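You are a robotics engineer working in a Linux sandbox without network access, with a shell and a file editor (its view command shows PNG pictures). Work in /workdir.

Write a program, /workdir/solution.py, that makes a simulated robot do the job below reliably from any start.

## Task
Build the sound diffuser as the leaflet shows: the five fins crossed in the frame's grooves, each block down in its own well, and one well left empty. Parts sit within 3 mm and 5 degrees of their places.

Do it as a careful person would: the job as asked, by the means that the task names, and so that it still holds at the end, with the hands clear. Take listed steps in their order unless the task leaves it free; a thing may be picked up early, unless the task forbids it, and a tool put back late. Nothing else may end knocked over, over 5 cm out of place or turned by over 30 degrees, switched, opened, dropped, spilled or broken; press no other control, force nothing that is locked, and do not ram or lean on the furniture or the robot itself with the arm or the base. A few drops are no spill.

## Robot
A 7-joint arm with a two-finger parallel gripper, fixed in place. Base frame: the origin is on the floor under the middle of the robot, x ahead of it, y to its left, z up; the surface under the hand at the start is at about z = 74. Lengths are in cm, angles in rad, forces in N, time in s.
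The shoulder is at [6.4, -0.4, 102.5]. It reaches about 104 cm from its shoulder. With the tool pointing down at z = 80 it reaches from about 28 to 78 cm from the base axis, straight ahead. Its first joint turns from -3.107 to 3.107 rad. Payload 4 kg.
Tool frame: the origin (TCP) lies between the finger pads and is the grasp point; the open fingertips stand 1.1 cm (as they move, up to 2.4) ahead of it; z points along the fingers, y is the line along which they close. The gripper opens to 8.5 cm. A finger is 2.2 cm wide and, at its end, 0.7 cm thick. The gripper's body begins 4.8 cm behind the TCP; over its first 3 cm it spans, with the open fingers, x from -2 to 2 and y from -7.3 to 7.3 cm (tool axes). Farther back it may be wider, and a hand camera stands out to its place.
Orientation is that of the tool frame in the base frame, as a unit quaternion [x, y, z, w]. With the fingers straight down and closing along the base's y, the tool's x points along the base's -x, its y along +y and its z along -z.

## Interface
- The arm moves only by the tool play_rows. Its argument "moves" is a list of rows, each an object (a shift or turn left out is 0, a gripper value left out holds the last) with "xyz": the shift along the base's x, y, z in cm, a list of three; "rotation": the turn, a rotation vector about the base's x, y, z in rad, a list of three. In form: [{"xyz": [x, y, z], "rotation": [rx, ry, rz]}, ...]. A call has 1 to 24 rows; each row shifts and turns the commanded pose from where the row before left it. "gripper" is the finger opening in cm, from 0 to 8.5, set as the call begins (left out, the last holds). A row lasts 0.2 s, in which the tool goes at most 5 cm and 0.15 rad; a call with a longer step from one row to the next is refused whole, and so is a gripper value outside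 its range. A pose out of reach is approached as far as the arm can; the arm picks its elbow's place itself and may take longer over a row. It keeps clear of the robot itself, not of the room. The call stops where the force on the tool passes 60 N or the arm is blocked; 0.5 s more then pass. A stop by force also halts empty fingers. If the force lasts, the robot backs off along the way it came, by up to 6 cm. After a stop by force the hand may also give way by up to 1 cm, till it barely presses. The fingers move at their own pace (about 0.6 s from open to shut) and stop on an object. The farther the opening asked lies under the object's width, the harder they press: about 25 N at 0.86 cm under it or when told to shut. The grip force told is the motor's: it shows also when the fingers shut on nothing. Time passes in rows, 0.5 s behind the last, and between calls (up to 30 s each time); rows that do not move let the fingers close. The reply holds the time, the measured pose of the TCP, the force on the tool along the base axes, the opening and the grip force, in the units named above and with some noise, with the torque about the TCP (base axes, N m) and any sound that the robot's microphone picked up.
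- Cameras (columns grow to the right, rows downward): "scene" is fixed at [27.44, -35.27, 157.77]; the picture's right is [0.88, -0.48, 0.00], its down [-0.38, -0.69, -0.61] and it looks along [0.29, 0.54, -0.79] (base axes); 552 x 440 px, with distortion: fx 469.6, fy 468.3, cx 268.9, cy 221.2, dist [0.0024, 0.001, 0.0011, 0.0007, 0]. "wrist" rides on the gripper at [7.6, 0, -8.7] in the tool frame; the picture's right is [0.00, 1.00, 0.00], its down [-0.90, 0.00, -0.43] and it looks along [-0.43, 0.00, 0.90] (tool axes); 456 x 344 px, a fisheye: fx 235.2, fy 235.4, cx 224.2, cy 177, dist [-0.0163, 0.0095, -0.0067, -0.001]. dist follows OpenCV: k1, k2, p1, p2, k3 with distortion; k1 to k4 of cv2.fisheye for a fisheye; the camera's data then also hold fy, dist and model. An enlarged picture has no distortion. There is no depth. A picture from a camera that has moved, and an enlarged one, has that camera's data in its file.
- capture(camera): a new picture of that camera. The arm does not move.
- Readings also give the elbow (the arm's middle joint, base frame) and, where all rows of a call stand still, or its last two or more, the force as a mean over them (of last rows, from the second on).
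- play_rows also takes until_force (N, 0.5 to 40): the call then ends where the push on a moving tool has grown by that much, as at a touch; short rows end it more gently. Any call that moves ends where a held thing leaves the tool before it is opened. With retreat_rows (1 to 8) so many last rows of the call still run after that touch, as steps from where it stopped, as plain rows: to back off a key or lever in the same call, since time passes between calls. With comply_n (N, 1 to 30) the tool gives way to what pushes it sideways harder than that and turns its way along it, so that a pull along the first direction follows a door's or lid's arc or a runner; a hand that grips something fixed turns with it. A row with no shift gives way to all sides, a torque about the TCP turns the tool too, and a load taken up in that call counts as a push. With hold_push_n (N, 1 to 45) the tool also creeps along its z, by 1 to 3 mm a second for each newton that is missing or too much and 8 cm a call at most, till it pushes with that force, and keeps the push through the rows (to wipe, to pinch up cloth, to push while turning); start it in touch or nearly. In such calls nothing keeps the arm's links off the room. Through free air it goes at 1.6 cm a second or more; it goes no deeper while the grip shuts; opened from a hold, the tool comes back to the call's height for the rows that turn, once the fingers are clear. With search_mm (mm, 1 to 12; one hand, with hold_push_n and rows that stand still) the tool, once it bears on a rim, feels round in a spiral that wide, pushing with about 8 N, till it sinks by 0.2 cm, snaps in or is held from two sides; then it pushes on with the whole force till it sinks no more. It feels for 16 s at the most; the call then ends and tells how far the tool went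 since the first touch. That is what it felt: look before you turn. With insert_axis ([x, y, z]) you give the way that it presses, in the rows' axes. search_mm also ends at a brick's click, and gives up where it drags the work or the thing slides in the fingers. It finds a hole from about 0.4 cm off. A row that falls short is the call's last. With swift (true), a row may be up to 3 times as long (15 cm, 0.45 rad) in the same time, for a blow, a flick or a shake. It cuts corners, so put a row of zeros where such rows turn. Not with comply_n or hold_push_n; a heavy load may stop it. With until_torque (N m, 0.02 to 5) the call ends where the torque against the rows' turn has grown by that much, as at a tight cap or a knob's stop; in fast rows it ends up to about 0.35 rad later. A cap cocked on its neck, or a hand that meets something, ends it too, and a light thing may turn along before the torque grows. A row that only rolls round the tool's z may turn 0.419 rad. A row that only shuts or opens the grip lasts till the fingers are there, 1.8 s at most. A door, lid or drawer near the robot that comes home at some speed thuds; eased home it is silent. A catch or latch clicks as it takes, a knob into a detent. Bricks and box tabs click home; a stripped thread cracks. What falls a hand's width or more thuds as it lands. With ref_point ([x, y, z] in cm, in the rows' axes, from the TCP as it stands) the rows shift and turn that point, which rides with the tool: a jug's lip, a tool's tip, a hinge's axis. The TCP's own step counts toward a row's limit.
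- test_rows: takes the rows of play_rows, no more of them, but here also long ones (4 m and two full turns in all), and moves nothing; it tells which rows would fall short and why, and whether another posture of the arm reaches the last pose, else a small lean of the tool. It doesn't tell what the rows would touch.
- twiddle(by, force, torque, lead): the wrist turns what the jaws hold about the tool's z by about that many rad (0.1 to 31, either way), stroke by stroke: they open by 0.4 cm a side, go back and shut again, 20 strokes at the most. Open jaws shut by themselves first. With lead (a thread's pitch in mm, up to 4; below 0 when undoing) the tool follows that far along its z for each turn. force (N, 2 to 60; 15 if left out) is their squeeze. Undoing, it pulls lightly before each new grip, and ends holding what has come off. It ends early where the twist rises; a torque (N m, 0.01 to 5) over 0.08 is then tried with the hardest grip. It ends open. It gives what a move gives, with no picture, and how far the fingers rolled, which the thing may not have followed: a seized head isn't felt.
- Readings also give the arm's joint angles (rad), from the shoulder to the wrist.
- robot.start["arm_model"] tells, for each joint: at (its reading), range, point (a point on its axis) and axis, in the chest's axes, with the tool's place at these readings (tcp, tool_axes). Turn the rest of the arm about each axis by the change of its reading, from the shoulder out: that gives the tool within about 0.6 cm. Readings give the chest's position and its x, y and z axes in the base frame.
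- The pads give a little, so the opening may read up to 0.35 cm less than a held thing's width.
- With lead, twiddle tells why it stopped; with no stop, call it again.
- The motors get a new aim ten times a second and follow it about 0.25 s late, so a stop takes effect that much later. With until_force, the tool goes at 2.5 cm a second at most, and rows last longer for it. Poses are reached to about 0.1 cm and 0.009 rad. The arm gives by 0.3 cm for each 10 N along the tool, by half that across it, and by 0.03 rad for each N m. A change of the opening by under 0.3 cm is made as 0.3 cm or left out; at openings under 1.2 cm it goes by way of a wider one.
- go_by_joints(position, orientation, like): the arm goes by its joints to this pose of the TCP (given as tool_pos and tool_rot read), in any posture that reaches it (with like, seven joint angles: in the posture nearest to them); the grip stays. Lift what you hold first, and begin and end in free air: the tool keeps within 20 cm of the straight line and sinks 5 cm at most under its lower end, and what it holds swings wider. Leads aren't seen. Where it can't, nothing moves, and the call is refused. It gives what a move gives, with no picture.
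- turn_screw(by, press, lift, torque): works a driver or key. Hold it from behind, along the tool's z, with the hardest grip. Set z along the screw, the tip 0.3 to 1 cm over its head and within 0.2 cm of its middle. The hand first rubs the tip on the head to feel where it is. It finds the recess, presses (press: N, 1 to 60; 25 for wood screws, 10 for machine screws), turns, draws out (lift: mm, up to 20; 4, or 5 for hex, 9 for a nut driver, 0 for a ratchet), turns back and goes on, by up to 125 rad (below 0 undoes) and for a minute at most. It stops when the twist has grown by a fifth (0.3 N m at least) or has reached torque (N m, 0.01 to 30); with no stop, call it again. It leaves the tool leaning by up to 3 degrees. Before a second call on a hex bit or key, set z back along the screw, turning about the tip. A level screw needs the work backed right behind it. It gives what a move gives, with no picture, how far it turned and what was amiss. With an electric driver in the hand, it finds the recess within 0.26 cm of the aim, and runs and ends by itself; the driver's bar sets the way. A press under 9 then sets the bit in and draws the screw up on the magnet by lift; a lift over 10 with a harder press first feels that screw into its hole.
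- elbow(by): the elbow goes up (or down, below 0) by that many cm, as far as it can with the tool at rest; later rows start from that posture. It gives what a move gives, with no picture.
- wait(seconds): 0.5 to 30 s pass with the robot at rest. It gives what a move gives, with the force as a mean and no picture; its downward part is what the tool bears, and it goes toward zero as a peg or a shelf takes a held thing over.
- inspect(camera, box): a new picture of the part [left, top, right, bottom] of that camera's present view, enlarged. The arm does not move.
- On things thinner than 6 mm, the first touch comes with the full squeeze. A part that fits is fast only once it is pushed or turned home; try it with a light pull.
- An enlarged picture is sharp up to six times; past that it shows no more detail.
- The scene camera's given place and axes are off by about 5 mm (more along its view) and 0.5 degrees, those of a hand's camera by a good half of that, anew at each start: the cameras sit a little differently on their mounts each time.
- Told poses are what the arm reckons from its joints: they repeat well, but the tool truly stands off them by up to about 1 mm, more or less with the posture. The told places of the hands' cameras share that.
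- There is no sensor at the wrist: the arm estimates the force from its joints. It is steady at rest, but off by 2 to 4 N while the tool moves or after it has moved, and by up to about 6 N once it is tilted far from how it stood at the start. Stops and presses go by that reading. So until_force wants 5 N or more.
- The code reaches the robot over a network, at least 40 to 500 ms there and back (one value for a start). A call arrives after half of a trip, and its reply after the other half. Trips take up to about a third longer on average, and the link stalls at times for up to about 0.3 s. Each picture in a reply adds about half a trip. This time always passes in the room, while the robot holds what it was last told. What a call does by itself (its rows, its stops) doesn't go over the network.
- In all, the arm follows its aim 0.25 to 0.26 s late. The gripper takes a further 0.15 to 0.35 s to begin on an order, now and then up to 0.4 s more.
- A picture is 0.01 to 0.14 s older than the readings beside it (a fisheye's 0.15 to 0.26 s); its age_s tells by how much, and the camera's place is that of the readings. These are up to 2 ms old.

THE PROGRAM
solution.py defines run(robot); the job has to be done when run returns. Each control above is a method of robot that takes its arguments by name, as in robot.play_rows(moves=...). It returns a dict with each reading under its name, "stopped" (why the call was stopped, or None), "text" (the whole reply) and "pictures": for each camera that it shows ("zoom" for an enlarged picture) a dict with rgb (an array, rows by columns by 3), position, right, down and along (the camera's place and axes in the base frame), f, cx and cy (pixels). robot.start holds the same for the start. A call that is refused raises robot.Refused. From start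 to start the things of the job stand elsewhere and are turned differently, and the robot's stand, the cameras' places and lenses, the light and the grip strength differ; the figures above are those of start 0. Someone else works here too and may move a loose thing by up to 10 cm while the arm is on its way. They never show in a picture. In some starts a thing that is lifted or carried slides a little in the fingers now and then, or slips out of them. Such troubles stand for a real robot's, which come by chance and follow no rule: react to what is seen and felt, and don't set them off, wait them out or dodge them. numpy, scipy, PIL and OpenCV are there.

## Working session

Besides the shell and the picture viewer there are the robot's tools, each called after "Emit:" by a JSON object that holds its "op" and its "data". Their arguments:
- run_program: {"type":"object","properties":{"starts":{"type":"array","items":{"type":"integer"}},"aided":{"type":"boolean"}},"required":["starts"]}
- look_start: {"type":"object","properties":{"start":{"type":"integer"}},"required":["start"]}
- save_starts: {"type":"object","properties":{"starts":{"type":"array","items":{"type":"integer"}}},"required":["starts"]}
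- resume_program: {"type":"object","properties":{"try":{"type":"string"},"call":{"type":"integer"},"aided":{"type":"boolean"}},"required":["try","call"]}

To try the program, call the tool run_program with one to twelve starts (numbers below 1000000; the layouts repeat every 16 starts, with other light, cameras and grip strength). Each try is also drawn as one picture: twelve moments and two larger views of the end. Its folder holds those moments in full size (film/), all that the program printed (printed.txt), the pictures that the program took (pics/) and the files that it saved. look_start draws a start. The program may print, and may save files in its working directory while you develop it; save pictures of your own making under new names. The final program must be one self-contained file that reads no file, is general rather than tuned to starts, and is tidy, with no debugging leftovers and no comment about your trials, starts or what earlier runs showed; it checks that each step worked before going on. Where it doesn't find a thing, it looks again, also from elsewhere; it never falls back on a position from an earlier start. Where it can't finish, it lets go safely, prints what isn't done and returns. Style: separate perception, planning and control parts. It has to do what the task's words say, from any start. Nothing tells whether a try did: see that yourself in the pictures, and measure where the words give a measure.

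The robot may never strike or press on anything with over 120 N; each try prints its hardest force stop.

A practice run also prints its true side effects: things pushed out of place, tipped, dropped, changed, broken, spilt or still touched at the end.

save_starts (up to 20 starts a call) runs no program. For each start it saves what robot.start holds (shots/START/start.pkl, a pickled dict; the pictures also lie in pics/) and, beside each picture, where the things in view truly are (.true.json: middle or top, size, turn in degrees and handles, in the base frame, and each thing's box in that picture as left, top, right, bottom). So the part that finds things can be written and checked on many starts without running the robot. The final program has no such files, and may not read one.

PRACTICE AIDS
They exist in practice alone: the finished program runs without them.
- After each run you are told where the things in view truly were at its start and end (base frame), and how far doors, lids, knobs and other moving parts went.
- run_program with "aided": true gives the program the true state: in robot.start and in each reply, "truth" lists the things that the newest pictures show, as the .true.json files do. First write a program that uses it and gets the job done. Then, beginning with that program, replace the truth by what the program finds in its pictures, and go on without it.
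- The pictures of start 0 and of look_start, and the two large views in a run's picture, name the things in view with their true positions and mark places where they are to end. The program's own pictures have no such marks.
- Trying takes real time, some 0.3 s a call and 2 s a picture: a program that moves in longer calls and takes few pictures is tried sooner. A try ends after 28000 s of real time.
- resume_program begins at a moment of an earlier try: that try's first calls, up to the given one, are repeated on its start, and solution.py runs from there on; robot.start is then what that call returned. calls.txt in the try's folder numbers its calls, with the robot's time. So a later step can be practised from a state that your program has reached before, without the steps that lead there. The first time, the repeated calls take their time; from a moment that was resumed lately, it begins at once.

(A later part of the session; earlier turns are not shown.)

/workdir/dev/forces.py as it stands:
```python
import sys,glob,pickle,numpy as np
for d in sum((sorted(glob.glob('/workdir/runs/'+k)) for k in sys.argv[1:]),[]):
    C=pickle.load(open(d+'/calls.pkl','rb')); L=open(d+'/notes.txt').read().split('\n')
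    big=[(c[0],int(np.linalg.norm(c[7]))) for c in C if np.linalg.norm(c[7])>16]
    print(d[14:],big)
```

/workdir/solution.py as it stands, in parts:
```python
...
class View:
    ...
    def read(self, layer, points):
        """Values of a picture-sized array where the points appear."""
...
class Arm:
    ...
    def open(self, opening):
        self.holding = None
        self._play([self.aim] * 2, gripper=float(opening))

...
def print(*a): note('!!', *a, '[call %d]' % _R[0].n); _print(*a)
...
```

```bash
cd /workdir; cat src/p4a_find.py; python3 -m pyflakes /tmp/clean.py 2>&1 | head; grep -nE "note|keep\(|truth|__import__|open\(" /tmp/clean.py
```

```text
# ======================================================================================================
# Perception: colours, the frame and the leaflet
# ======================================================================================================

def ramp(value, low, high):
    return np.clip((value - low) / (high - low), 0, 1).astype(np.float32)


def tints(rgb):
    """Red over green and green over blue, as logarithms."""
    log = np.log(rgb + 6)
    return log[..., 0] - log[..., 1], log[..., 1] - log[..., 2]


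def find_frame(view):
    """Looks for a ring of wood with grey on both sides, and refines it by its edges. Its x points outward."""
    cell, middle = 0.4, RIM_HEIGHT / 2
    height = TABLE_HEIGHT + BOARD_THICKNESS + middle
    plane = lattice(np.arange(20, 100, cell), np.arange(-70, 70, cell), [height])[:, :, 0]
    warmth, seen = view.read(sum(tints(cv2.GaussianBlur(view.rgb, (0, 0), 0.8))), plane), view.sees(plane)
    wood = np.percentile(warmth[seen], 75)
    woody = np.where(seen, ramp(np.abs(warmth - wood), 0.45, 0.15), 0.5).astype(np.float32)
    patch, guesses = lattice(*[np.arange(-48, 49) * cell] * 2, [0])[:, :, 0], []
    for yaw in np.radians(np.arange(-90, 90, 5)):
        out = (np.abs(patch @ turn(yaw * Z))[..., :2] - OUTSIDE).max(-1)
        rim, within, beyond = (cv2.filter2D(woody, -1, mask / np.float32(mask.sum()))
                               for mask in ((-1.2 < out) & (out < 0), out < -3, (2 < out) & (out < 5)))
        merit = rim - 0.6 * within - 0.6 * beyond
        guesses.append((merit.max(), pose(plane.reshape(-1, 3)[merit.argmax()] + middle * Z, turn(yaw * Z))))
    guess = max(guesses, key=lambda entry: entry[0])[1]
    return place_frame(view, guess, 1)


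def place_frame(view, guess, rings, blockers=()):
    """The frame by its edges, tried from a grid of places around a guess."""
    offsets = lattice(*[0.8 * np.arange(-rings, rings + 1)] * 2, [0]).reshape(-1, 3)
    return best_fit(FRAME, [view], [shifted(guess, by) for by in offsets], [1, 1, 0.3, 1e-4, 1e-4, 0.05], 0.8,
                    blockers)


def calibrate_mount(views, frame):
    """From several views of the frame: how the wrist camera truly sits on its mount, and the frame's pose."""
    def place(values, n):
        camera = views[n].camera
        true = frame @ nudge(values[6:12]) @ nudge(values[12 + 6 * n:18 + 6 * n])
        return camera @ inverse(nudge(values[:6])) @ inverse(camera) @ true

    def disagreement(values):
        misses = [carry(place(values, n), corners) - carry(fit.pose, corners) for n, fit in enumerate(singly)]
        return np.concatenate([np.ravel(misses) / 0.2, values / spread])

    spread = [0.3] * 3 + [0.006] * 3 + [1.0] * 3 + [1e-4, 1e-4, 0.05] + ([0.012] * 3 + [0.001] * 3) * len(views)
    singly, corners = [place_frame(view, frame, 2) for view in views], FRAME.hull.corners()[1::2]
    start = least_squares(disagreement, np.zeros(len(spread)), x_scale=spread, loss="soft_l1").x
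    fit = fit_edges(FRAME, views, place, spread, 0.6, start=start)
    return nudge(fit.values[:6]), frame @ nudge(fit.values[6:12]), fit.score


def calibrate_scene(view, frame):
    """From a view of the measured frame: how the scene camera truly sits on its mount, and how sure that is."""
    offsets = lattice(*[0.7 * np.arange(-6, 7)] * 2, [0]).reshape(-1, 3) @ view.camera[:3, :3].T
    spread = [1, 1, 1, 0.01, 0.01, 0.02]
    fit = best_fit(FRAME, [view], [shifted(frame, by) for by in offsets], spread, 0.8)
    fit = fit_pose(FRAME, [view], fit.pose, spread, 0.5)
    note("scene", fit.pose[:3, 3] - frame[:3, 3], round(fit.score, 2), fit.count)
    return inverse(view.camera) @ frame @ inverse(fit.pose) @ view.camera, fit.score * min(1, fit.count / 250)


class Palette:
    """Tells the kit's colours in one camera's pictures, from the way it shows the grey board and the table."""

    def __init__(self, views, frame):
        spots = lattice(np.arange(-33, 16, 1.5), np.arange(-30, 31, 1.5), [-RIM_HEIGHT]).reshape(-1, 3)
        on_board = (BOARD.distance(spots - 0.1 * Z) < 0) & (FRAME.hull.distance(spots) > 3)
        self.board_spots = carry(frame, spots[on_board])
        board = self._typical(views, self.board_spots)
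        self.balance = board.mean() / board
        self.table_tint = tints(self.balance * self._typical(views, carry(frame, spots[BOARD.distance(spots) > 3])))

    @staticmethod
    def _typical(views, spots):
        colours = np.concatenate([view.read(view.rgb, spots)[view.sees(spots)] for view in views])
        return np.median(colours / colours.mean(1, keepdims=True), axis=0) * np.median(colours)

    def balanced(self, view):
        return cv2.GaussianBlur(view.rgb, (0, 0), 0.9) * self.balance

    def mark(self, view):
        """Gives the view a map of likeness for each colour."""
        rgb = self.balanced(view)
        red, yellow = tints(rgb)
        table_red, table_yellow = self.table_tint
        rust = red - yellow * table_red / table_yellow
        warm = ramp(rust, 0.05, 0.11) * ramp(red, 0.1, 0.2)
        vivid = (red + 0.5 * yellow) / (table_red + 0.5 * table_yellow)
        pale = ramp(rust, 0.12, 0.06) * ramp(yellow, 0.1, 0.2) * ramp(red, -0.05, 0.03)
        view.likeness = {"teal": ramp(red, -0.1, -0.25),
                         "orange": warm * ramp(vivid, 1.35, 1.75),
                         "brown": warm * ramp(vivid, 2.0, 1.6) * ramp(yellow, 0.04, 0.12) * ramp(rust, 0.4, 0.3),
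                         "cream": pale * ramp(cv2.GaussianBlur(rust, (0, 0), 1.2), -0.012, -0.035),
                         "pale": pale,
                         "table": ramp(np.abs(rust), 0.07, 0.04) * ramp(vivid, 0.5, 0.75)}
        seen = view.sees(self.board_spots)
        level = rgb.mean(2)
        usual = np.median(view.read(level, self.board_spots)[seen]) if seen.sum() > 20 else np.median(level)
        dark = ramp(level / usual, 0.55, 0.4)
        wide = cv2.dilate(cv2.erode(dark, np.ones((33, 33))), np.ones((45, 45)))
        dull = ramp(np.abs(rust), 0.2, 0.1) * ramp(np.ptp(rgb, axis=2) / usual, 0.5, 0.35)
        view.likeness["dim"] = cv2.dilate(dark * dull, np.ones((3, 3)))
        view.likeness["dark"] = view.likeness["dim"] * (1 - wide)       # only the slender ones of the dim things
        return view


def find_leaflet(views, frame):
    """The white sheet that leans behind the frame, told by its border and by its dark drawing from above."""
    def border(box, margin):
        flat = Box(box.pose, (box.half + margin) * [1, 1, 0])
        count = np.linspace(-1, 1, 12)[:, None]
        return carry(flat.pose, np.concatenate([(count * a + side * b) * flat.half
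                                                for a, b in ((X, Y), (Y, X)) for side in (-1, 1)]))

    paper, drawing = LEAFLET.boxes
    light = np.concatenate([border(paper, -0.8), border(drawing, 0.7)])
    dark = np.concatenate([border(paper, 1.2), border(drawing, -0.9)])
    feet = lattice(np.arange(12, 32), np.arange(-15, 16), [-RIM_HEIGHT - 0.5]).reshape(-1, 3)
    layers, guesses = [np.log(cv2.GaussianBlur(view.rgb, (0, 0), 1.5).min(2) + 6) for view in views], []
    for yaw, slope in itertools.product(np.radians(np.arange(-30, 31, 5)), np.radians([53, 60, 67])):
        sheet = pose(rotation=turn((yaw - np.pi / 2) * Z) @ turn(slope * X)) @ pose(paper.half * Y)
        one, other = (carry(frame, feet[:, None] + carry(sheet, points)) for points in (light, dark))
        merit = sum(np.clip(view.read(layer, one) - view.read(layer, other), -0.8, 0.8) * view.read(view.clear, other)
                    for view, layer in zip(views, layers)).mean(1)
        guesses.append((merit.max(), frame @ shifted(sheet, feet[merit.argmax()])))
    guess = max(guesses, key=lambda entry: entry[0])[1]
    return fit_pose(LEAFLET, views, guess, [1, 0.3, 0.5, 0.06, 0.05, 0.005], 1.2, finest=0.12)


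def read_plan(view, palette, leaflet):
    """The block for each well (row, column) by the leaflet's drawing from above; None if that is not legible."""
    drawing = LEAFLET.boxes[1]
    wells = list(itertools.product(range(ROWS), range(COLUMNS)))
    cells = np.array([[-middles(COLUMNS)[column], middles(ROWS)[row], 0] for row, column in wells])
    spots = cells[:, None] + lattice(*[[-0.7, 0, 0.7]] * 2, [0]).reshape(-1, 3)
    spots = carry(leaflet @ drawing.pose, spots * drawing.half[0] / OUTSIDE[1])
    seen = np.column_stack(tints(view.read(palette.balanced(view), spots).mean(1)))
    names = [colour for colour in BLOCK_LENGTH for _ in range(STOCK[colour])] + ["empty"]
    misfit = np.linalg.norm(seen[:, None] - [PRINTED_TINTS[name] for name in names], axis=2)
    chosen = linear_sum_assignment(misfit)[1]
    if not view.sees(spots.reshape(-1, 3)).all() or (misfit[range(len(wells)), chosen] > misfit.min(1) + 0.03).any():
        return None
    return {well: names[n] for well, n in zip(wells, chosen) if names[n] != "empty"}
python3.13: No module named pyflakes
201:        outer = np.ones(len(point), bool) if keep is None else keep(point, along)
1684:    def open(self, opening):
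1861:        arm.open(FULL_OPENING)
1924:        arm.open(move.opening)
1957:        arm.open(arm.opening + 0.8)
2003:        arm.open(0)
2052:        """Looks whether a part sits in its slot, and notes how it sits."""
2056:        arm.open(FULL_OPENING)
2098:        arm.open(min(arm.opening + 0.8, FULL_OPENING))
```

Emit:
{"op": "run_program", "data": {"starts": [1001,1002,1003,1004,1005,1006,1007,1008,1009,1010,1011,1012]}}

```text
start 1001: the program ran to its end; ended at 975 s after 555 calls; force stops 0; side effects: none; picture: runs/029_start1001/film.png
truly, at the start (base frame, cm): long fin middle [49.7, -50.0, 76.2], turned -90.0 degrees; long fin middle [54.7, -50.0, 76.2], turned -90.0 degrees; short fin middle [59.7, -50.0, 76.2], turned -90.0 degrees; short fin middle [64.7, -50.0, 76.2], turned -90.0 degrees; short fin middle [69.7, -50.0, 76.2], turned -90.0 degrees; cream block middle [44.6, 7.3, 77.2], turned 36.0 degrees; cream block middle [49.3, -6.3, 77.2], turned 127.0 degrees; cream block middle [40.6, -8.4, 76.3], turned -180.0 degrees; orange block middle [56.3, 5.0, 78.2], turned -90.0 degrees; orange block middle [56.3, -2.5, 78.2], turned -90.0 degrees; orange block middle [56.3, -10.0, 78.2], turned -90.0 degrees; teal block middle [62.5, 4.2, 79.2], turned -162.0 degrees; teal block middle [63.9, -2.5, 79.2], turned -90.0 degrees; teal block middle [65.3, -11.6, 79.2], turned -118.0 degrees; brown block middle [80.0, 13.1, 76.4], turned 147.0 degrees; brown block middle [69.5, 0.0, 80.2], turned -179.0 degrees
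truly, at the end (base frame, cm): long fin middle [58.5, -26.0, 77.0], turned -90.0 degrees; long fin middle [62.9, -26.0, 77.0], turned 90.0 degrees; short fin middle [60.7, -30.5, 77.0], turned 0.0 degrees; short fin middle [60.7, -26.1, 77.0], turned -180.0 degrees; short fin middle [60.6, -21.7, 77.0], turned 0.0 degrees; cream block middle [56.3, -19.5, 78.0], turned 0.0 degrees; cream block middle [56.3, -32.6, 78.0], turned 90.0 degrees; cream block middle [65.1, -23.9, 78.0], turned -90.0 degrees; orange block middle [56.3, -28.3, 79.0], turned 0.0 degrees; orange block middle [65.1, -32.7, 79.0], turned -90.0 degrees; orange block middle [60.7, -19.4, 79.0], turned -90.0 degrees; teal block middle [60.7, -32.7, 80.0], turned -90.0 degrees; teal block middle [65.0, -19.4, 80.0], turned -90.0 degrees; teal block middle [56.3, -23.8, 80.0], turned -90.0 degrees; brown block middle [65.2, -28.3, 81.0], turned 180.0 degrees; brown block middle [60.6, -23.9, 81.0], turned 90.0 degrees

start 1002: the program ran to its end; ended at 928 s after 571 calls; force stops 0; side effects: none; picture: runs/029_start1002/film.png
truly, at the start (base frame, cm): long fin middle [49.7, -10.0, 76.2], turned -90.0 degrees; long fin middle [54.7, -10.0, 76.2], turned -90.0 degrees; short fin middle [59.7, -10.0, 76.2], turned -90.0 degrees; short fin middle [64.7, -10.0, 76.2], turned -90.0 degrees; short fin middle [69.7, -10.0, 76.2], turned -90.0 degrees; cream block middle [38.7, 49.3, 76.3], turned -154.0 degrees; cream block middle [42.6, 38.8, 77.0], turned 57.0 degrees; cream block middle [46.1, 21.1, 77.2], turned -119.0 degrees; orange block middle [56.3, 45.0, 78.2], turned -90.0 degrees; orange block middle [56.3, 37.5, 78.2], turned -90.0 degrees; orange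 block middle [56.3, 30.0, 78.2], turned -90.0 degrees; teal block middle [63.9, 45.0, 79.2], turned -90.0 degrees; teal block middle [65.5, 38.2, 79.2], turned -157.0 degrees; teal block middle [63.9, 30.0, 79.2], turned -90.0 degrees; brown block middle [71.9, 53.8, 78.9], turned 83.0 degrees; brown block middle [71.5, 37.5, 80.2], turned -90.0 degrees
truly, at the end (base frame, cm): long fin middle [62.8, 14.1, 77.0], turned 90.0 degrees; long fin middle [58.5, 14.1, 77.0], turned 90.0 degrees; short fin middle [60.6, 18.5, 77.0], turned 0.0 degrees; short fin middle [60.7, 14.1, 77.0], turned 0.0 degrees; short fin middle [60.7, 9.7, 77.0], turned 0.0 degrees; cream block middle [56.3, 7.5, 78.0], turned 180.0 degrees; cream block middle [65.1, 16.3, 78.0], turned 0.0 degrees; cream block middle [56.3, 20.7, 78.0], turned -180.0 degrees; orange block middle [56.2, 11.9, 79.0], turned 0.0 degrees; orange block middle [60.7, 20.7, 79.0], turned -90.0 degrees; orange block middle [65.1, 7.6, 79.0], turned -90.0 degrees; teal block middle [65.0, 20.7, 80.0], turned -90.0 degrees; teal block middle [60.7, 7.5, 80.0], turned -90.0 degrees; teal block middle [56.3, 16.2, 80.0], turned -89.0 degrees; brown block middle [65.0, 12.0, 81.0], turned -179.0 degrees; brown block middle [60.6, 16.3, 81.0], turned -90.0 degrees

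start 1003: the program ran to its end; ended at 1025 s after 597 calls; force stops 0; side effects: none; picture: runs/029_start1003/film.png
truly, at the start (base frame, cm): long fin middle [49.7, -20.0, 76.2], turned -90.0 degrees; long fin middle [54.7, -20.0, 76.2], turned -90.0 degrees; short fin middle [59.7, -20.0, 76.2], turned -90.0 degrees; short fin middle [64.7, -20.0, 76.2], turned -90.0 degrees; short fin middle [69.7, -20.0, 76.2], turned -90.0 degrees; cream block middle [42.5, 46.1, 76.3], turned 152.0 degrees; cream block middle [30.2, 25.9, 76.3], turned -3.0 degrees; cream block middle [35.3, 13.8, 76.3], turned 74.0 degrees; orange block middle [53.0, 43.0, 75.9], turned -97.0 degrees; orange block middle [52.2, 28.6, 78.2], turned -68.0 degrees; orange block middle [56.3, 20.0, 78.2], turned -90.0 degrees; teal block middle [63.6, 37.9, 79.2], turned 65.0 degrees; teal block middle [63.9, 27.5, 79.2], turned -90.0 degrees; teal block middle [63.9, 20.0, 79.2], turned -90.0 degrees; brown block middle [73.9, 35.1, 80.2], turned -143.0 degrees; brown block middle [73.9, 28.0, 80.2], turned -116.0 degrees
truly, at the end (base frame, cm): long fin middle [62.8, 4.1, 77.0], turned -90.0 degrees; long fin middle [58.5, 4.1, 77.0], turned 90.0 degrees; short fin middle [60.6, -0.3, 77.0], turned 180.0 degrees; short fin middle [60.7, 4.1, 77.0], turned -180.0 degrees; short fin middle [60.6, 8.5, 77.0], turned -180.0 degrees; cream block middle [56.3, -2.5, 78.0], turned 90.0 degrees; cream block middle [56.2, 10.7, 78.0], turned 91.0 degrees; cream block middle [65.1, 6.3, 78.0], turned 180.0 degrees; orange block middle [65.1, -2.5, 79.0], turned -90.0 degrees; orange block middle [56.2, 1.9, 79.0], turned 0.0 degrees; orange block middle [60.7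, 10.7, 79.0], turned -90.0 degrees; teal block middle [65.1, 10.7, 80.0], turned 0.0 degrees; teal block middle [56.3, 6.3, 80.0], turned -90.0 degrees; teal block middle [60.7, -2.6, 80.0], turned 180.0 degrees; brown block middle [65.0, 2.0, 81.0], turned -90.0 degrees; brown block middle [60.7, 6.3, 81.0], turned -180.0 degrees
cream block (0, 0): the part slipped out of the fingers

start 1004: the program ran to its end; ended at 990 s after 570 calls; force stops 0; side effects: none; picture: runs/029_start1004/film.png
truly, at the start (base frame, cm): long fin middle [54.7, -30.0, 76.2], turned -90.0 degrees; long fin middle [59.7, -30.0, 76.2], turned -90.0 degrees; short fin middle [64.7, -30.0, 76.2], turned -90.0 degrees; short fin middle [69.7, -30.0, 76.2], turned -90.0 degrees; short fin middle [74.7, -30.0, 76.2], turned -90.0 degrees; cream block middle [42.0, 27.4, 76.3], turned -140.0 degrees; cream block middle [50.8, 15.7, 77.2], turned 126.0 degrees; cream block middle [52.2, 3.5, 77.2], turned -118.0 degrees; orange block middle [56.4, 24.6, 78.2], turned -54.0 degrees; orange block middle [61.3, 17.5, 78.2], turned -90.0 degrees; orange block middle [61.3, 10.0, 78.2], turned -90.0 degrees; teal block middle [68.9, 25.0, 79.2], turned -90.0 degrees; teal block middle [68.1, 17.0, 79.2], turned 158.0 degrees; teal block middle [66.8, 10.4, 79.2], turned 180.0 degrees; brown block middle [76.5, 25.0, 80.2], turned -90.0 degrees; brown block middle [76.5, 17.5, 80.2], turned -90.0 degrees
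truly, at the end (base frame, cm): long fin middle [67.9, -6.0, 77.0], turned 90.0 degrees; long fin middle [63.5, -6.0, 77.0], turned 90.0 degrees; short fin middle [65.7, -10.4, 77.0], turned 0.0 degrees; short fin middle [65.7, -6.0, 77.0], turned -180.0 degrees; short fin middle [65.7, -1.6, 77.0], turned -180.0 degrees; cream block middle [70.1, -3.9, 78.0], turned -90.0 degrees; cream block middle [61.3, 0.6, 78.0], turned 90.0 degrees; cream block middle [61.3, -12.6, 78.0], turned -90.0 degrees; orange block middle [61.3, -8.3, 79.0], turned 1.0 degrees; orange block middle [65.7, 0.6, 79.0], turned -90.0 degrees; orange block middle [70.1, -12.6, 79.0], turned -90.0 degrees; teal block middle [61.3, -3.8, 80.0], turned 1.0 degrees; teal block middle [70.1, 0.6, 80.0], turned -180.0 degrees; teal block middle [65.6, -12.7, 80.0], turned 90.0 degrees; brown block middle [70.1, -8.2, 81.0], turned 1.0 degrees; brown block middle [65.7, -3.9, 81.0], turned -89.0 degrees
cream block (0, 0): one of the cream parts is not where it was

start 1005: the program ran to its end; ended at 1467 s after 625 calls; force stops 0; side effects: none; picture: runs/029_start1005/film.png
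truly, at the start (base frame, cm): long fin middle [49.7, -10.0, 76.2], turned -90.0 degrees; long fin middle [54.7, -10.0, 76.2], turned -90.0 degrees; short fin middle [59.7, -10.0, 76.2], turned -90.0 degrees; short fin middle [64.7, -10.0, 76.2], turned -90.0 degrees; short fin middle [69.7, -10.0, 76.2], turned -90.0 degrees; cream block middle [36.0, 43.7, 76.3], turned -140.0 degrees; cream block middle [45.1, 37.6, 77.2], turned 85.0 degrees; cream block middle [48.5, 19.7, 77.2], turned -29.0 degrees; orange block middle [56.3, 45.0, 78.2], turned -90.0 degrees; orange block middle [51.6, 36.7, 78.2], turned -85.0 degrees; orange block middle [58.3, 30.9, 78.2], turned -118.0 degrees; teal block middle [63.9, 45.0, 79.2], turned -90.0 degrees; teal block middle [63.9, 37.5, 79.2], turned -90.0 degrees; teal block middle [65.7, 31.1, 79.2], turned -55.0 degrees; brown block middle [76.9, 44.9, 80.2], turned -135.0 degrees; brown block middle [71.5, 37.5, 80.2], turned -90.0 degrees
truly, at the end (base frame, cm): long fin middle [62.8, 13.9, 77.0], turned 90.0 degrees; long fin middle [58.4, 13.9, 77.0], turned -90.0 degrees; short fin middle [60.6, 9.5, 77.0], turned 180.0 degrees; short fin middle [60.6, 13.9, 77.0], turned -180.0 degrees; short fin middle [60.6, 18.3, 77.0], turned 180.0 degrees; cream block middle [56.2, 20.6, 78.0], turned -180.0 degrees; cream block middle [56.2, 7.3, 78.0], turned 90.0 degrees; cream block middle [65.1, 16.2, 78.0], turned 90.0 degrees; orange block middle [60.7, 20.6, 79.0], turned -91.0 degrees; orange block middle [56.2, 11.8, 79.0], turned 0.0 degrees; orange block middle [65.0, 7.4, 79.0], turned 180.0 degrees; teal block middle [65.0, 20.5, 80.0], turned -90.0 degrees; teal block middle [60.6, 7.4, 80.0], turned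 -90.0 degrees; teal block middle [56.2, 16.1, 80.0], turned 90.0 degrees; brown block middle [65.1, 11.8, 81.0], turned -90.0 degrees; brown block middle [60.5, 16.1, 81.0], turned -90.0 degrees
cream block (0, 3): the part slipped out of the fingers
teal block (2, 3): the part slipped out of the fingers

start 1006: the program ran to its end; ended at 941 s after 575 calls; force stops 0; side effects: none; picture: runs/029_start1006/film.png
truly, at the start (base frame, cm): long fin middle [49.7, -10.0, 76.2], turned -90.0 degrees; long fin middle [54.7, -10.0, 76.2], turned -90.0 degrees; short fin middle [59.7, -10.0, 76.2], turned -90.0 degrees; short fin middle [64.7, -10.0, 76.2], turned -90.0 degrees; short fin middle [69.7, -10.0, 76.2], turned -90.0 degrees; cream block middle [38.4, 44.9, 76.3], turned -63.0 degrees; cream block middle [39.4, 36.2, 76.3], turned -32.0 degrees; cream block middle [49.0, 35.1, 77.2], turned -9.0 degrees; orange block middle [45.6, 52.7, 77.3], turned -81.0 degrees; orange block middle [56.3, 37.5, 78.2], turned -90.0 degrees; orange block middle [56.7, 28.2, 78.2], turned 73.0 degrees; teal block middle [63.9, 45.0, 79.2], turned -90.0 degrees; teal block middle [63.9, 37.5, 79.2], turned -90.0 degrees; teal block middle [63.9, 30.0, 79.2], turned -90.0 degrees; brown block middle [71.3, 47.9, 80.2], turned -45.0 degrees; brown block middle [73.5, 37.1, 80.2], turned -72.0 degrees
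truly, at the end (base frame, cm): long fin middle [62.9, 14.1, 77.0], turned 90.0 degrees; long fin middle [58.4, 14.1, 77.0], turned 90.0 degrees; short fin middle [60.6, 9.7, 77.0], turned 0.0 degrees; short fin middle [60.6, 14.1, 77.0], turned -180.0 degrees; short fin middle [60.6, 18.5, 77.0], turned 0.0 degrees; cream block middle [56.2, 7.5, 78.0], turned -90.0 degrees; cream block middle [65.1, 16.4, 78.0], turned -90.0 degrees; cream block middle [56.2, 20.7, 78.0], turned 0.0 degrees; orange block middle [56.3, 11.8, 79.0], turned -89.0 degrees; orange block middle [60.7, 20.7, 79.0], turned -90.0 degrees; orange block middle [65.1, 7.5, 79.0], turned 90.0 degrees; teal block middle [65.1, 20.7, 80.0], turned -91.0 degrees; teal block middle [60.7, 7.5, 80.0], turned -90.0 degrees; teal block middle [56.2, 16.4, 80.0], turned 1.0 degrees; brown block middle [65.1, 11.9, 81.0], turned -90.0 degrees; brown block middle [60.6, 16.3, 81.0], turned -90.0 degrees

start 1007: the program ran to its end; ended at 1279 s after 644 calls; force stops 0; side effects: none; picture: runs/029_start1007/film.png
truly, at the start (base frame, cm): long fin middle [49.7, -40.0, 76.2], turned -90.0 degrees; long fin middle [54.7, -40.0, 76.2], turned -90.0 degrees; short fin middle [59.7, -40.0, 76.2], turned -90.0 degrees; short fin middle [64.7, -40.0, 76.2], turned -90.0 degrees; short fin middle [69.7, -40.0, 76.2], turned -90.0 degrees; cream block middle [37.2, 16.6, 76.3], turned 33.0 degrees; cream block middle [48.7, 7.5, 77.2], turned -90.0 degrees; cream block middle [41.2, 1.8, 76.7], turned 46.0 degrees; orange block middle [48.3, 27.1, 77.3], turned 12.0 degrees; orange block middle [56.0, 11.1, 78.2], turned 66.0 degrees; orange block middle [56.3, 0.0, 78.2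], turned -90.0 degrees; teal block middle [63.9, 15.0, 79.2], turned -90.0 degrees; teal block middle [66.3, 7.7, 79.2], turned -3.0 degrees; teal block middle [63.2, -2.0, 79.2], turned 0.0 degrees; brown block middle [71.6, 17.0, 80.2], turned 0.0 degrees; brown block middle [73.7, 7.2, 80.2], turned -134.0 degrees
truly, at the end (base frame, cm): long fin middle [63.0, -15.9, 77.0], turned 90.0 degrees; long fin middle [58.6, -15.9, 77.0], turned 90.0 degrees; short fin middle [60.8, -20.3, 77.0], turned 0.0 degrees; short fin middle [60.8, -15.9, 77.0], turned 180.0 degrees; short fin middle [60.8, -11.5, 77.0], turned 180.0 degrees; cream block middle [56.4, -9.3, 78.0], turned 0.0 degrees; cream block middle [56.4, -22.5, 78.0], turned -90.0 degrees; cream block middle [65.2, -13.7, 78.0], turned -90.0 degrees; orange block middle [65.1, -22.6, 79.0], turned 0.0 degrees; orange block middle [60.9, -9.3, 79.0], turned 90.0 degrees; orange block middle [56.4, -18.2, 79.0], turned 0.0 degrees; teal block middle [60.8, -22.5, 80.0], turned -91.0 degrees; teal block middle [65.2, -9.3, 80.0], turned 0.0 degrees; teal block middle [56.4, -13.7, 80.0], turned 91.0 degrees; brown block middle [60.8, -13.8, 81.0], turned -91.0 degrees; brown block middle [65.2, -18.2, 81.0], turned -180.0 degrees
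short fin (1,): one of the orange parts is not where it was
cream block (0, 3): one of the cream parts is not where it was
cream block (0, 3): the part slipped out of the fingers

start 1008: the program ran to its end; ended at 1131 s after 588 calls; force stops 0; side effects: none; picture: runs/029_start1008/film.png
truly, at the start (base frame, cm): long fin middle [49.7, -10.0, 76.2], turned -90.0 degrees; long fin middle [54.7, -10.0, 76.2], turned -90.0 degrees; short fin middle [59.7, -10.0, 76.2], turned -90.0 degrees; short fin middle [64.7, -10.0, 76.2], turned -90.0 degrees; short fin middle [69.7, -10.0, 76.2], turned -90.0 degrees; cream block middle [41.1, 48.5, 76.7], turned 102.0 degrees; cream block middle [48.2, 40.6, 77.2], turned 84.0 degrees; cream block middle [41.2, 23.0, 76.3], turned 75.0 degrees; orange block middle [56.3, 45.0, 78.2], turned -90.0 degrees; orange block middle [56.3, 37.5, 78.2], turned -90.0 degrees; orange block middle [56.3, 30.0, 78.2], turned -90.0 degrees; teal block middle [63.9, 45.0, 79.2], turned -90.0 degrees; teal block middle [62.5, 38.8, 79.2], turned 6.0 degrees; teal block middle [66.3, 30.0, 79.2], turned -94.0 degrees; brown block middle [71.5, 45.0, 80.2], turned -90.0 degrees; brown block middle [71.5, 37.5, 80.2], turned -90.0 degrees
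truly, at the end (base frame, cm): long fin middle [62.9, 14.1, 77.0], turned 90.0 degrees; long fin middle [58.5, 14.1, 77.0], turned 90.0 degrees; short fin middle [60.7, 18.5, 77.0], turned 0.0 degrees; short fin middle [60.7, 14.1, 77.0], turned 0.0 degrees; short fin middle [60.7, 9.6, 77.0], turned -180.0 degrees; cream block middle [65.1, 16.3, 78.0], turned 91.0 degrees; cream block middle [56.3, 7.5, 78.0], turned 90.0 degrees; cream block middle [56.3, 20.7, 78.0], turned 1.0 degrees; orange block middle [56.2, 12.0, 79.0], turned 0.0 degrees; orange block middle [65.1, 7.5, 79.0], turned -90.0 degrees; orange block middle [60.7, 20.7, 79.0], turned -89.0 degrees; teal block middle [65.1, 20.7, 80.0], turned -90.0 degrees; teal block middle [60.7, 7.5, 80.0], turned 90.0 degrees; teal block middle [56.3, 16.4, 80.0], turned -89.0 degrees; brown block middle [65.1, 11.8, 81.0], turned 1.0 degrees; brown block middle [60.7, 16.4, 81.0], turned -90.0 degrees
orange block (0, 1): one of the orange parts is not where it was

start 1009: the program ran to its end; ended at 1118 s after 589 calls; force stops 0; side effects: none; picture: runs/029_start1009/film.png
truly, at the start (base frame, cm): long fin middle [49.7, -10.0, 76.2], turned -90.0 degrees; long fin middle [54.7, -10.0, 76.2], turned -90.0 degrees; short fin middle [59.7, -10.0, 76.2], turned -90.0 degrees; short fin middle [64.7, -10.0, 76.2], turned -90.0 degrees; short fin middle [69.7, -10.0, 76.2], turned -90.0 degrees; cream block middle [39.3, 48.7, 76.3], turned -59.0 degrees; cream block middle [48.7, 37.5, 77.2], turned -90.0 degrees; cream block middle [44.5, 28.8, 77.2], turned 128.0 degrees; orange block middle [53.9, 43.8, 78.2], turned -57.0 degrees; orange block middle [56.3, 37.5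, 78.2], turned -90.0 degrees; orange block middle [56.3, 30.0, 78.2], turned -90.0 degrees; teal block middle [63.9, 45.0, 79.2], turned -90.0 degrees; teal block middle [65.5, 37.2, 79.2], turned -63.0 degrees; teal block middle [66.1, 28.3, 79.2], turned 16.0 degrees; brown block middle [74.3, 44.7, 80.2], turned 44.0 degrees; brown block middle [71.5, 37.5, 80.2], turned -90.0 degrees
truly, at the end (base frame, cm): long fin middle [62.9, 13.9, 77.0], turned 90.0 degrees; long fin middle [58.4, 13.9, 77.0], turned 90.0 degrees; short fin middle [60.7, 18.3, 77.0], turned 0.0 degrees; short fin middle [60.7, 13.9, 77.0], turned -180.0 degrees; short fin middle [60.7, 9.5, 77.0], turned 0.0 degrees; cream block middle [56.2, 7.3, 78.0], turned -90.0 degrees; cream block middle [65.1, 16.1, 78.0], turned -90.0 degrees; cream block middle [56.2, 20.5, 78.0], turned 90.0 degrees; orange block middle [56.2, 11.7, 79.0], turned -90.0 degrees; orange block middle [60.7, 20.5, 79.0], turned -90.0 degrees; orange block middle [65.1, 7.3, 79.0], turned -180.0 degrees; teal block middle [65.0, 20.4, 80.0], turned -90.0 degrees; teal block middle [60.7, 7.3, 80.0], turned -90.0 degrees; teal block middle [56.3, 16.1, 80.0], turned 90.0 degrees; brown block middle [65.1, 11.7, 81.0], turned 91.0 degrees; brown block middle [60.7, 16.1, 81.0], turned -90.0 degrees
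cream block (0, 3): the part slipped out of the fingers

start 1010: the program ran to its end; ended at 1287 s after 623 calls; force stops 0; side effects: none; picture: runs/029_start1010/film.png
truly, at the start (base frame, cm): long fin middle [54.7, -40.0, 76.2], turned -90.0 degrees; long fin middle [59.7, -40.0, 76.2], turned -90.0 degrees; short fin middle [64.7, -40.0, 76.2], turned -90.0 degrees; short fin middle [69.7, -40.0, 76.2], turned -90.0 degrees; short fin middle [74.7, -40.0, 76.2], turned -90.0 degrees; cream block middle [42.8, 18.5, 76.3], turned 130.0 degrees; cream block middle [52.3, 13.3, 77.2], turned 49.0 degrees; cream block middle [39.3, -3.3, 76.3], turned -131.0 degrees; orange block middle [61.3, 15.0, 78.2], turned -90.0 degrees; orange block middle [56.8, 6.9, 78.2], turned 83.0 degrees; orange block middle [61.3, 0.0, 78.2], turned -90.0 degrees; teal block middle [68.3, 18.6, 79.2], turned -89.0 degrees; teal block middle [68.9, 10.3, 79.2], turned 170.0 degrees; teal block middle [68.8, -2.0, 79.2], turned -139.0 degrees; brown block middle [76.9, 18.8, 80.2], turned 67.0 degrees; brown block middle [76.5, 7.5, 80.2], turned -90.0 degrees
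truly, at the end (base frame, cm): long fin middle [63.4, -16.0, 77.0], turned 90.0 degrees; long fin middle [67.8, -16.0, 77.0], turned 90.0 degrees; short fin middle [65.6, -20.5, 77.0], turned 0.0 degrees; short fin middle [65.6, -16.1, 77.0], turned -180.0 degrees; short fin middle [65.6, -11.6, 77.0], turned 0.0 degrees; cream block middle [61.2, -9.4, 78.0], turned 90.0 degrees; cream block middle [61.2, -22.6, 78.0], turned 90.0 degrees; cream block middle [70.0, -13.9, 78.0], turned 0.0 degrees; orange block middle [61.2, -18.3, 79.0], turned 0.0 degrees; orange block middle [70.0, -22.7, 79.0], turned 90.0 degrees; orange block middle [65.7, -9.4, 79.0], turned -90.0 degrees; teal block middle [70.0, -9.5, 80.0], turned -90.0 degrees; teal block middle [65.6, -22.7, 80.0], turned 180.0 degrees; teal block middle [61.2, -13.8, 80.0], turned -90.0 degrees; brown block middle [70.1, -18.3, 81.0], turned -90.0 degrees; brown block middle [65.6, -13.9, 81.0], turned -89.0 degrees
long fin (1,): the part slipped out of the fingers
cream block (0, 0): one of the cream parts is not where it was

start 1011: the program ran to its end; ended at 1059 s after 602 calls; force stops 0; side effects: none; picture: runs/029_start1011/film.png
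truly, at the start (base frame, cm): long fin middle [49.7, -25.0, 76.2], turned -90.0 degrees; long fin middle [54.7, -25.0, 76.2], turned -90.0 degrees; short fin middle [59.7, -25.0, 76.2], turned -90.0 degrees; short fin middle [64.7, -25.0, 76.2], turned -90.0 degrees; short fin middle [69.7, -25.0, 76.2], turned -90.0 degrees; cream block middle [35.7, 38.1, 76.3], turned 166.0 degrees; cream block middle [35.6, 15.5, 76.3], turned -79.0 degrees; cream block middle [41.2, 14.6, 75.9], turned 98.0 degrees; orange block middle [51.9, 40.1, 77.3], turned -160.0 degrees; orange block middle [56.3, 22.5, 78.2], turned -90.0 degrees; orange block middle [58.8, 15.1, 78.2], turned 119.0 degrees; teal block middle [63.9, 30.0, 79.2], turned -90.0 degrees; teal block middle [63.9, 22.5, 79.2], turned -90.0 degrees; teal block middle [66.5, 15.2, 79.2], turned -7.0 degrees; brown block middle [69.7, 31.2, 80.2], turned 102.0 degrees; brown block middle [69.6, 22.7, 80.2], turned -171.0 degrees
truly, at the end (base frame, cm): long fin middle [58.4, -0.9, 77.0], turned 90.0 degrees; long fin middle [62.8, -0.9, 77.0], turned 90.0 degrees; short fin middle [60.6, -0.9, 77.0], turned 0.0 degrees; short fin middle [60.6, -5.3, 77.0], turned 0.0 degrees; short fin middle [60.6, 3.5, 77.0], turned -180.0 degrees; cream block middle [56.2, -7.5, 78.0], turned -180.0 degrees; cream block middle [56.2, 5.7, 78.0], turned -180.0 degrees; cream block middle [65.0, 1.3, 78.0], turned -90.0 degrees; orange block middle [56.2, -3.1, 79.0], turned -180.0 degrees; orange block middle [64.9, -7.5, 79.0], turned 180.0 degrees; orange block middle [60.6, 5.7, 79.0], turned 90.0 degrees; teal block middle [65.1, 5.7, 80.0], turned -90.0 degrees; teal block middle [60.6, -7.6, 80.0], turned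 -90.0 degrees; teal block middle [56.2, 1.4, 80.0], turned 0.0 degrees; brown block middle [65.0, -3.1, 81.0], turned 90.0 degrees; brown block middle [60.5, 1.4, 81.0], turned -180.0 degrees
orange block (2, 0): one of the orange parts is not where it was

start 1012: the program ran to its end; ended at 1121 s after 605 calls; force stops 0; side effects: none; picture: runs/029_start1012/film.png
truly, at the start (base frame, cm): long fin middle [49.7, -10.0, 76.2], turned -90.0 degrees; long fin middle [54.7, -10.0, 76.2], turned -90.0 degrees; short fin middle [59.7, -10.0, 76.2], turned -90.0 degrees; short fin middle [64.7, -10.0, 76.2], turned -90.0 degrees; short fin middle [69.7, -10.0, 76.2], turned -90.0 degrees; cream block middle [43.1, 50.8, 76.8], turned 172.0 degrees; cream block middle [44.6, 38.3, 77.2], turned 47.0 degrees; cream block middle [41.9, 25.1, 76.8], turned -157.0 degrees; orange block middle [51.5, 55.5, 77.3], turned 66.0 degrees; orange block middle [55.4, 41.2, 78.2], turned 94.0 degrees; orange block middle [57.0, 33.5, 78.2], turned -175.0 degrees; teal block middle [65.0, 44.6, 79.2], turned 100.0 degrees; teal block middle [63.9, 37.5, 79.2], turned -90.0 degrees; teal block middle [63.9, 30.0, 79.2], turned -90.0 degrees; brown block middle [77.2, 43.6, 80.2], turned -116.0 degrees; brown block middle [71.5, 37.5, 80.2], turned -90.0 degrees
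truly, at the end (base frame, cm): long fin middle [62.9, 14.1, 77.0], turned 90.0 degrees; long fin middle [58.4, 14.1, 77.0], turned -90.0 degrees; short fin middle [60.6, 9.7, 77.0], turned 0.0 degrees; short fin middle [60.6, 14.1, 77.0], turned 180.0 degrees; short fin middle [60.6, 18.5, 77.0], turned 0.0 degrees; cream block middle [65.0, 16.3, 78.0], turned 90.0 degrees; cream block middle [56.2, 7.5, 78.0], turned 0.0 degrees; cream block middle [56.2, 20.7, 78.0], turned 90.0 degrees; orange block middle [65.0, 7.5, 79.0], turned 0.0 degrees; orange block middle [56.2, 12.0, 79.0], turned -179.0 degrees; orange block middle [60.6, 20.7, 79.0], turned -180.0 degrees; teal block middle [65.0, 20.8, 80.0], turned 90.0 degrees; teal block middle [60.6, 7.5, 80.0], turned 1.0 degrees; teal block middle [56.2, 16.3, 80.0], turned 0.0 degrees; brown block middle [65.1, 11.8, 81.0], turned -90.0 degrees; brown block middle [60.6, 16.3, 81.0], turned -90.0 degrees
cream block (0, 3): the part slipped out of the fingers
```

```bash
cd /workdir; python3 dev/sm.py '029*'; python3 dev/forces.py '029*'
```

```text
029_start1001 calls 555 time 1883 cpu 231 frame 0.65/0.79 scene 0.79/0.83 held 0.58/0.68 settle -0.08/-0.03 sits 0.57/0.70 there 0.41/0.68 2v 0
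     [11/16] l~ l s10 s-20 s40~ c-7 c-7 c-15 o o o t7 t~ t b7 b-30
029_start1002 calls 571 time 1732 cpu 182 frame 0.64/0.83 scene 0.78/0.80 held 0.57/0.66 settle -0.07/-0.03 sits 0.65/0.71 there 0.36/0.67 2v 1
     [11/16] l~ l-10 s s s c c-7 c-7 o o o t t7 t15 b15 b-75P b
029_start1003 calls 597 time 1884 cpu 241 frame 0.73/0.82 scene 0.80/0.83 held 0.56/0.68 settle -0.04/-0.03 sits 0.63/0.70 there 0.41/0.73 2v 0
     [11/16] l l s s s c <the part slipped out of the fingers [call 241]> [11/11] c c-15 c-15 o o o-38 t t t7 b7 b15x.1
029_start1004 calls 570 time 1850 cpu 260 frame 0.67/0.78 scene 0.75/0.78 held 0.57/0.66 settle -0.06/-0.03 sits 0.62/0.67 there 0.01/0.61 2v 0
     [11/16] l l s s-10 s-20 c <one of the cream parts is not where it was [call 244]> [11/11] c c c-7 o o o t7 t t b7 b15
029_start1005 calls 625 time 2221 cpu 270 frame 0.69/0.79 scene 0.81/0.84 held 0.57/0.70 settle -0.05/-0.03 sits 0.64/0.72 there 0.33/0.69 2v 1
     [11/16] l l-10 s s s c c <the part slipped out of the fingers [call 272]> [11/10] c c-53P c-7 o~ o o7 t t7 t15 <the part slipped out of the fingers [call 510]> [11/3] t15 b15 b-30
029_start1006 calls 575 time 1691 cpu 185 frame 0.62/0.83 scene 0.78/0.80 held 0.62/0.68 settle -0.09/-0.02 sits 0.64/0.73 there 0.41/0.70 2v 1
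     [11/16] l~ l-10 s s s c c c o o o t t7 t15 b15 b22P~ b
029_start1007 calls 644 time 2109 cpu 341 frame 0.59/0.78 scene 0.80/0.83 held 0.56/0.68 settle -0.09/-0.03 sits 0.63/0.71 there 0.06/0.67 2v 0
     [11/16] l l s s-10 <one of the orange parts is not where it was [call 160]> [11/13] s-10 s-20 c-7 c-15 <one of the cream parts is not where it was [call 298]> [11/10] c-15 <the part slipped out of the fingers [call 331]> [11/10] c15~ c-15 o o o t t t b b7
029_start1008 calls 588 time 1930 cpu 238 frame 0.67/0.77 scene 0.80/0.82 held 0.54/0.64 settle -0.07/-0.03 sits 0.62/0.71 there 0.01/0.65 2v 0
     [11/16] l~ l-10 s s s c c-7 c-7 o <one of the orange parts is not where it was [call 329]> [11/8] o~ o o t7~ t-7 t15 b15 b-30
029_start1009 calls 589 time 1964 cpu 258 frame 0.68/0.76 scene 0.74/0.79 held 0.52/0.59 settle -0.07/-0.03 sits 0.55/0.67 there 0.35/0.62 2v 0
     [11/16] l~ l-10 s s s c c <the part slipped out of the fingers [call 282]> [11/10] c c o o o t7 t7 t15 b15 b-30
029_start1010 calls 623 time 2120 cpu 344 frame 0.71/0.79 scene 0.77/0.80 held 0.50/0.66 settle -0.06/-0.03 sits 0.60/0.69 there 0.14/0.63 2v 0
     [11/16] l l <the part slipped out of the fingers [call 91]> [11/15] l10 s10 s-20@-4 s40~ c <one of the cream parts is not where it was [call 291]> [11/11] c c-7 c-15 o o o t t t7 b7 b15
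029_start1011 calls 602 time 1900 cpu 244 frame 0.63/0.82 scene 0.79/0.81 held 0.45/0.70 settle -0.12/-0.03 sits 0.64/0.71 there 0.01/0.68 2v 1
     [11/16] l l s s s c c-15 c68P~ c-7 o o o <one of the orange parts is not where it was [call 401]> [11/6] o t t t b7 b7
029_start1012 calls 605 time 1931 cpu 250 frame 0.58/0.80 scene 0.79/0.82 held 0.56/0.66 settle -0.08/-0.03 sits 0.62/0.69 there 0.41/0.69 2v 1
     [11/16] l l-10 s s s c c7 <the part slipped out of the fingers [call 265]> [11/10] c-15 c45P~ c-7 o~ o o7 t7~ t7~ t15 b15 b-38
029_start1001 []
029_start1002 []
029_start1003 []
029_start1004 []
029_start1005 []
029_start1006 []
029_start1007 []
029_start1008 []
029_start1009 []
029_start1010 []
029_start1011 []
029_start1012 []
```

```bash
cd /workdir; cat dev/final.sh; dev/final.sh; wc -l solution.py; grep -nE "note\(|keep\(|open\(|pickle|imwrite|truth|np\.save|np\.load" solution.py | head -20; python -c "import ast;ast.parse(open('solution.py').read());print('ok')"; awk 'length>120' solution.py | wc -l; python -m pyflakes solution.py 2>&1 | head
```

```text
#!/bin/bash
# the clean program, without the development notes
cd /workdir; cat src/p*.py | grep -vE '^\s*(note|keep)\(' > ${1:-solution.py}; python3 -m py_compile ${1:-solution.py}
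2160 solution.py
201:        outer = np.ones(len(point), bool) if keep is None else keep(point, along)
1684:    def open(self, opening):
1861:        arm.open(FULL_OPENING)
1924:        arm.open(move.opening)
1957:        arm.open(arm.opening + 0.8)
2003:        arm.open(0)
2056:        arm.open(FULL_OPENING)
2098:        arm.open(min(arm.opening + 0.8, FULL_OPENING))
ok
0
python3.13: No module named pyflakes
```

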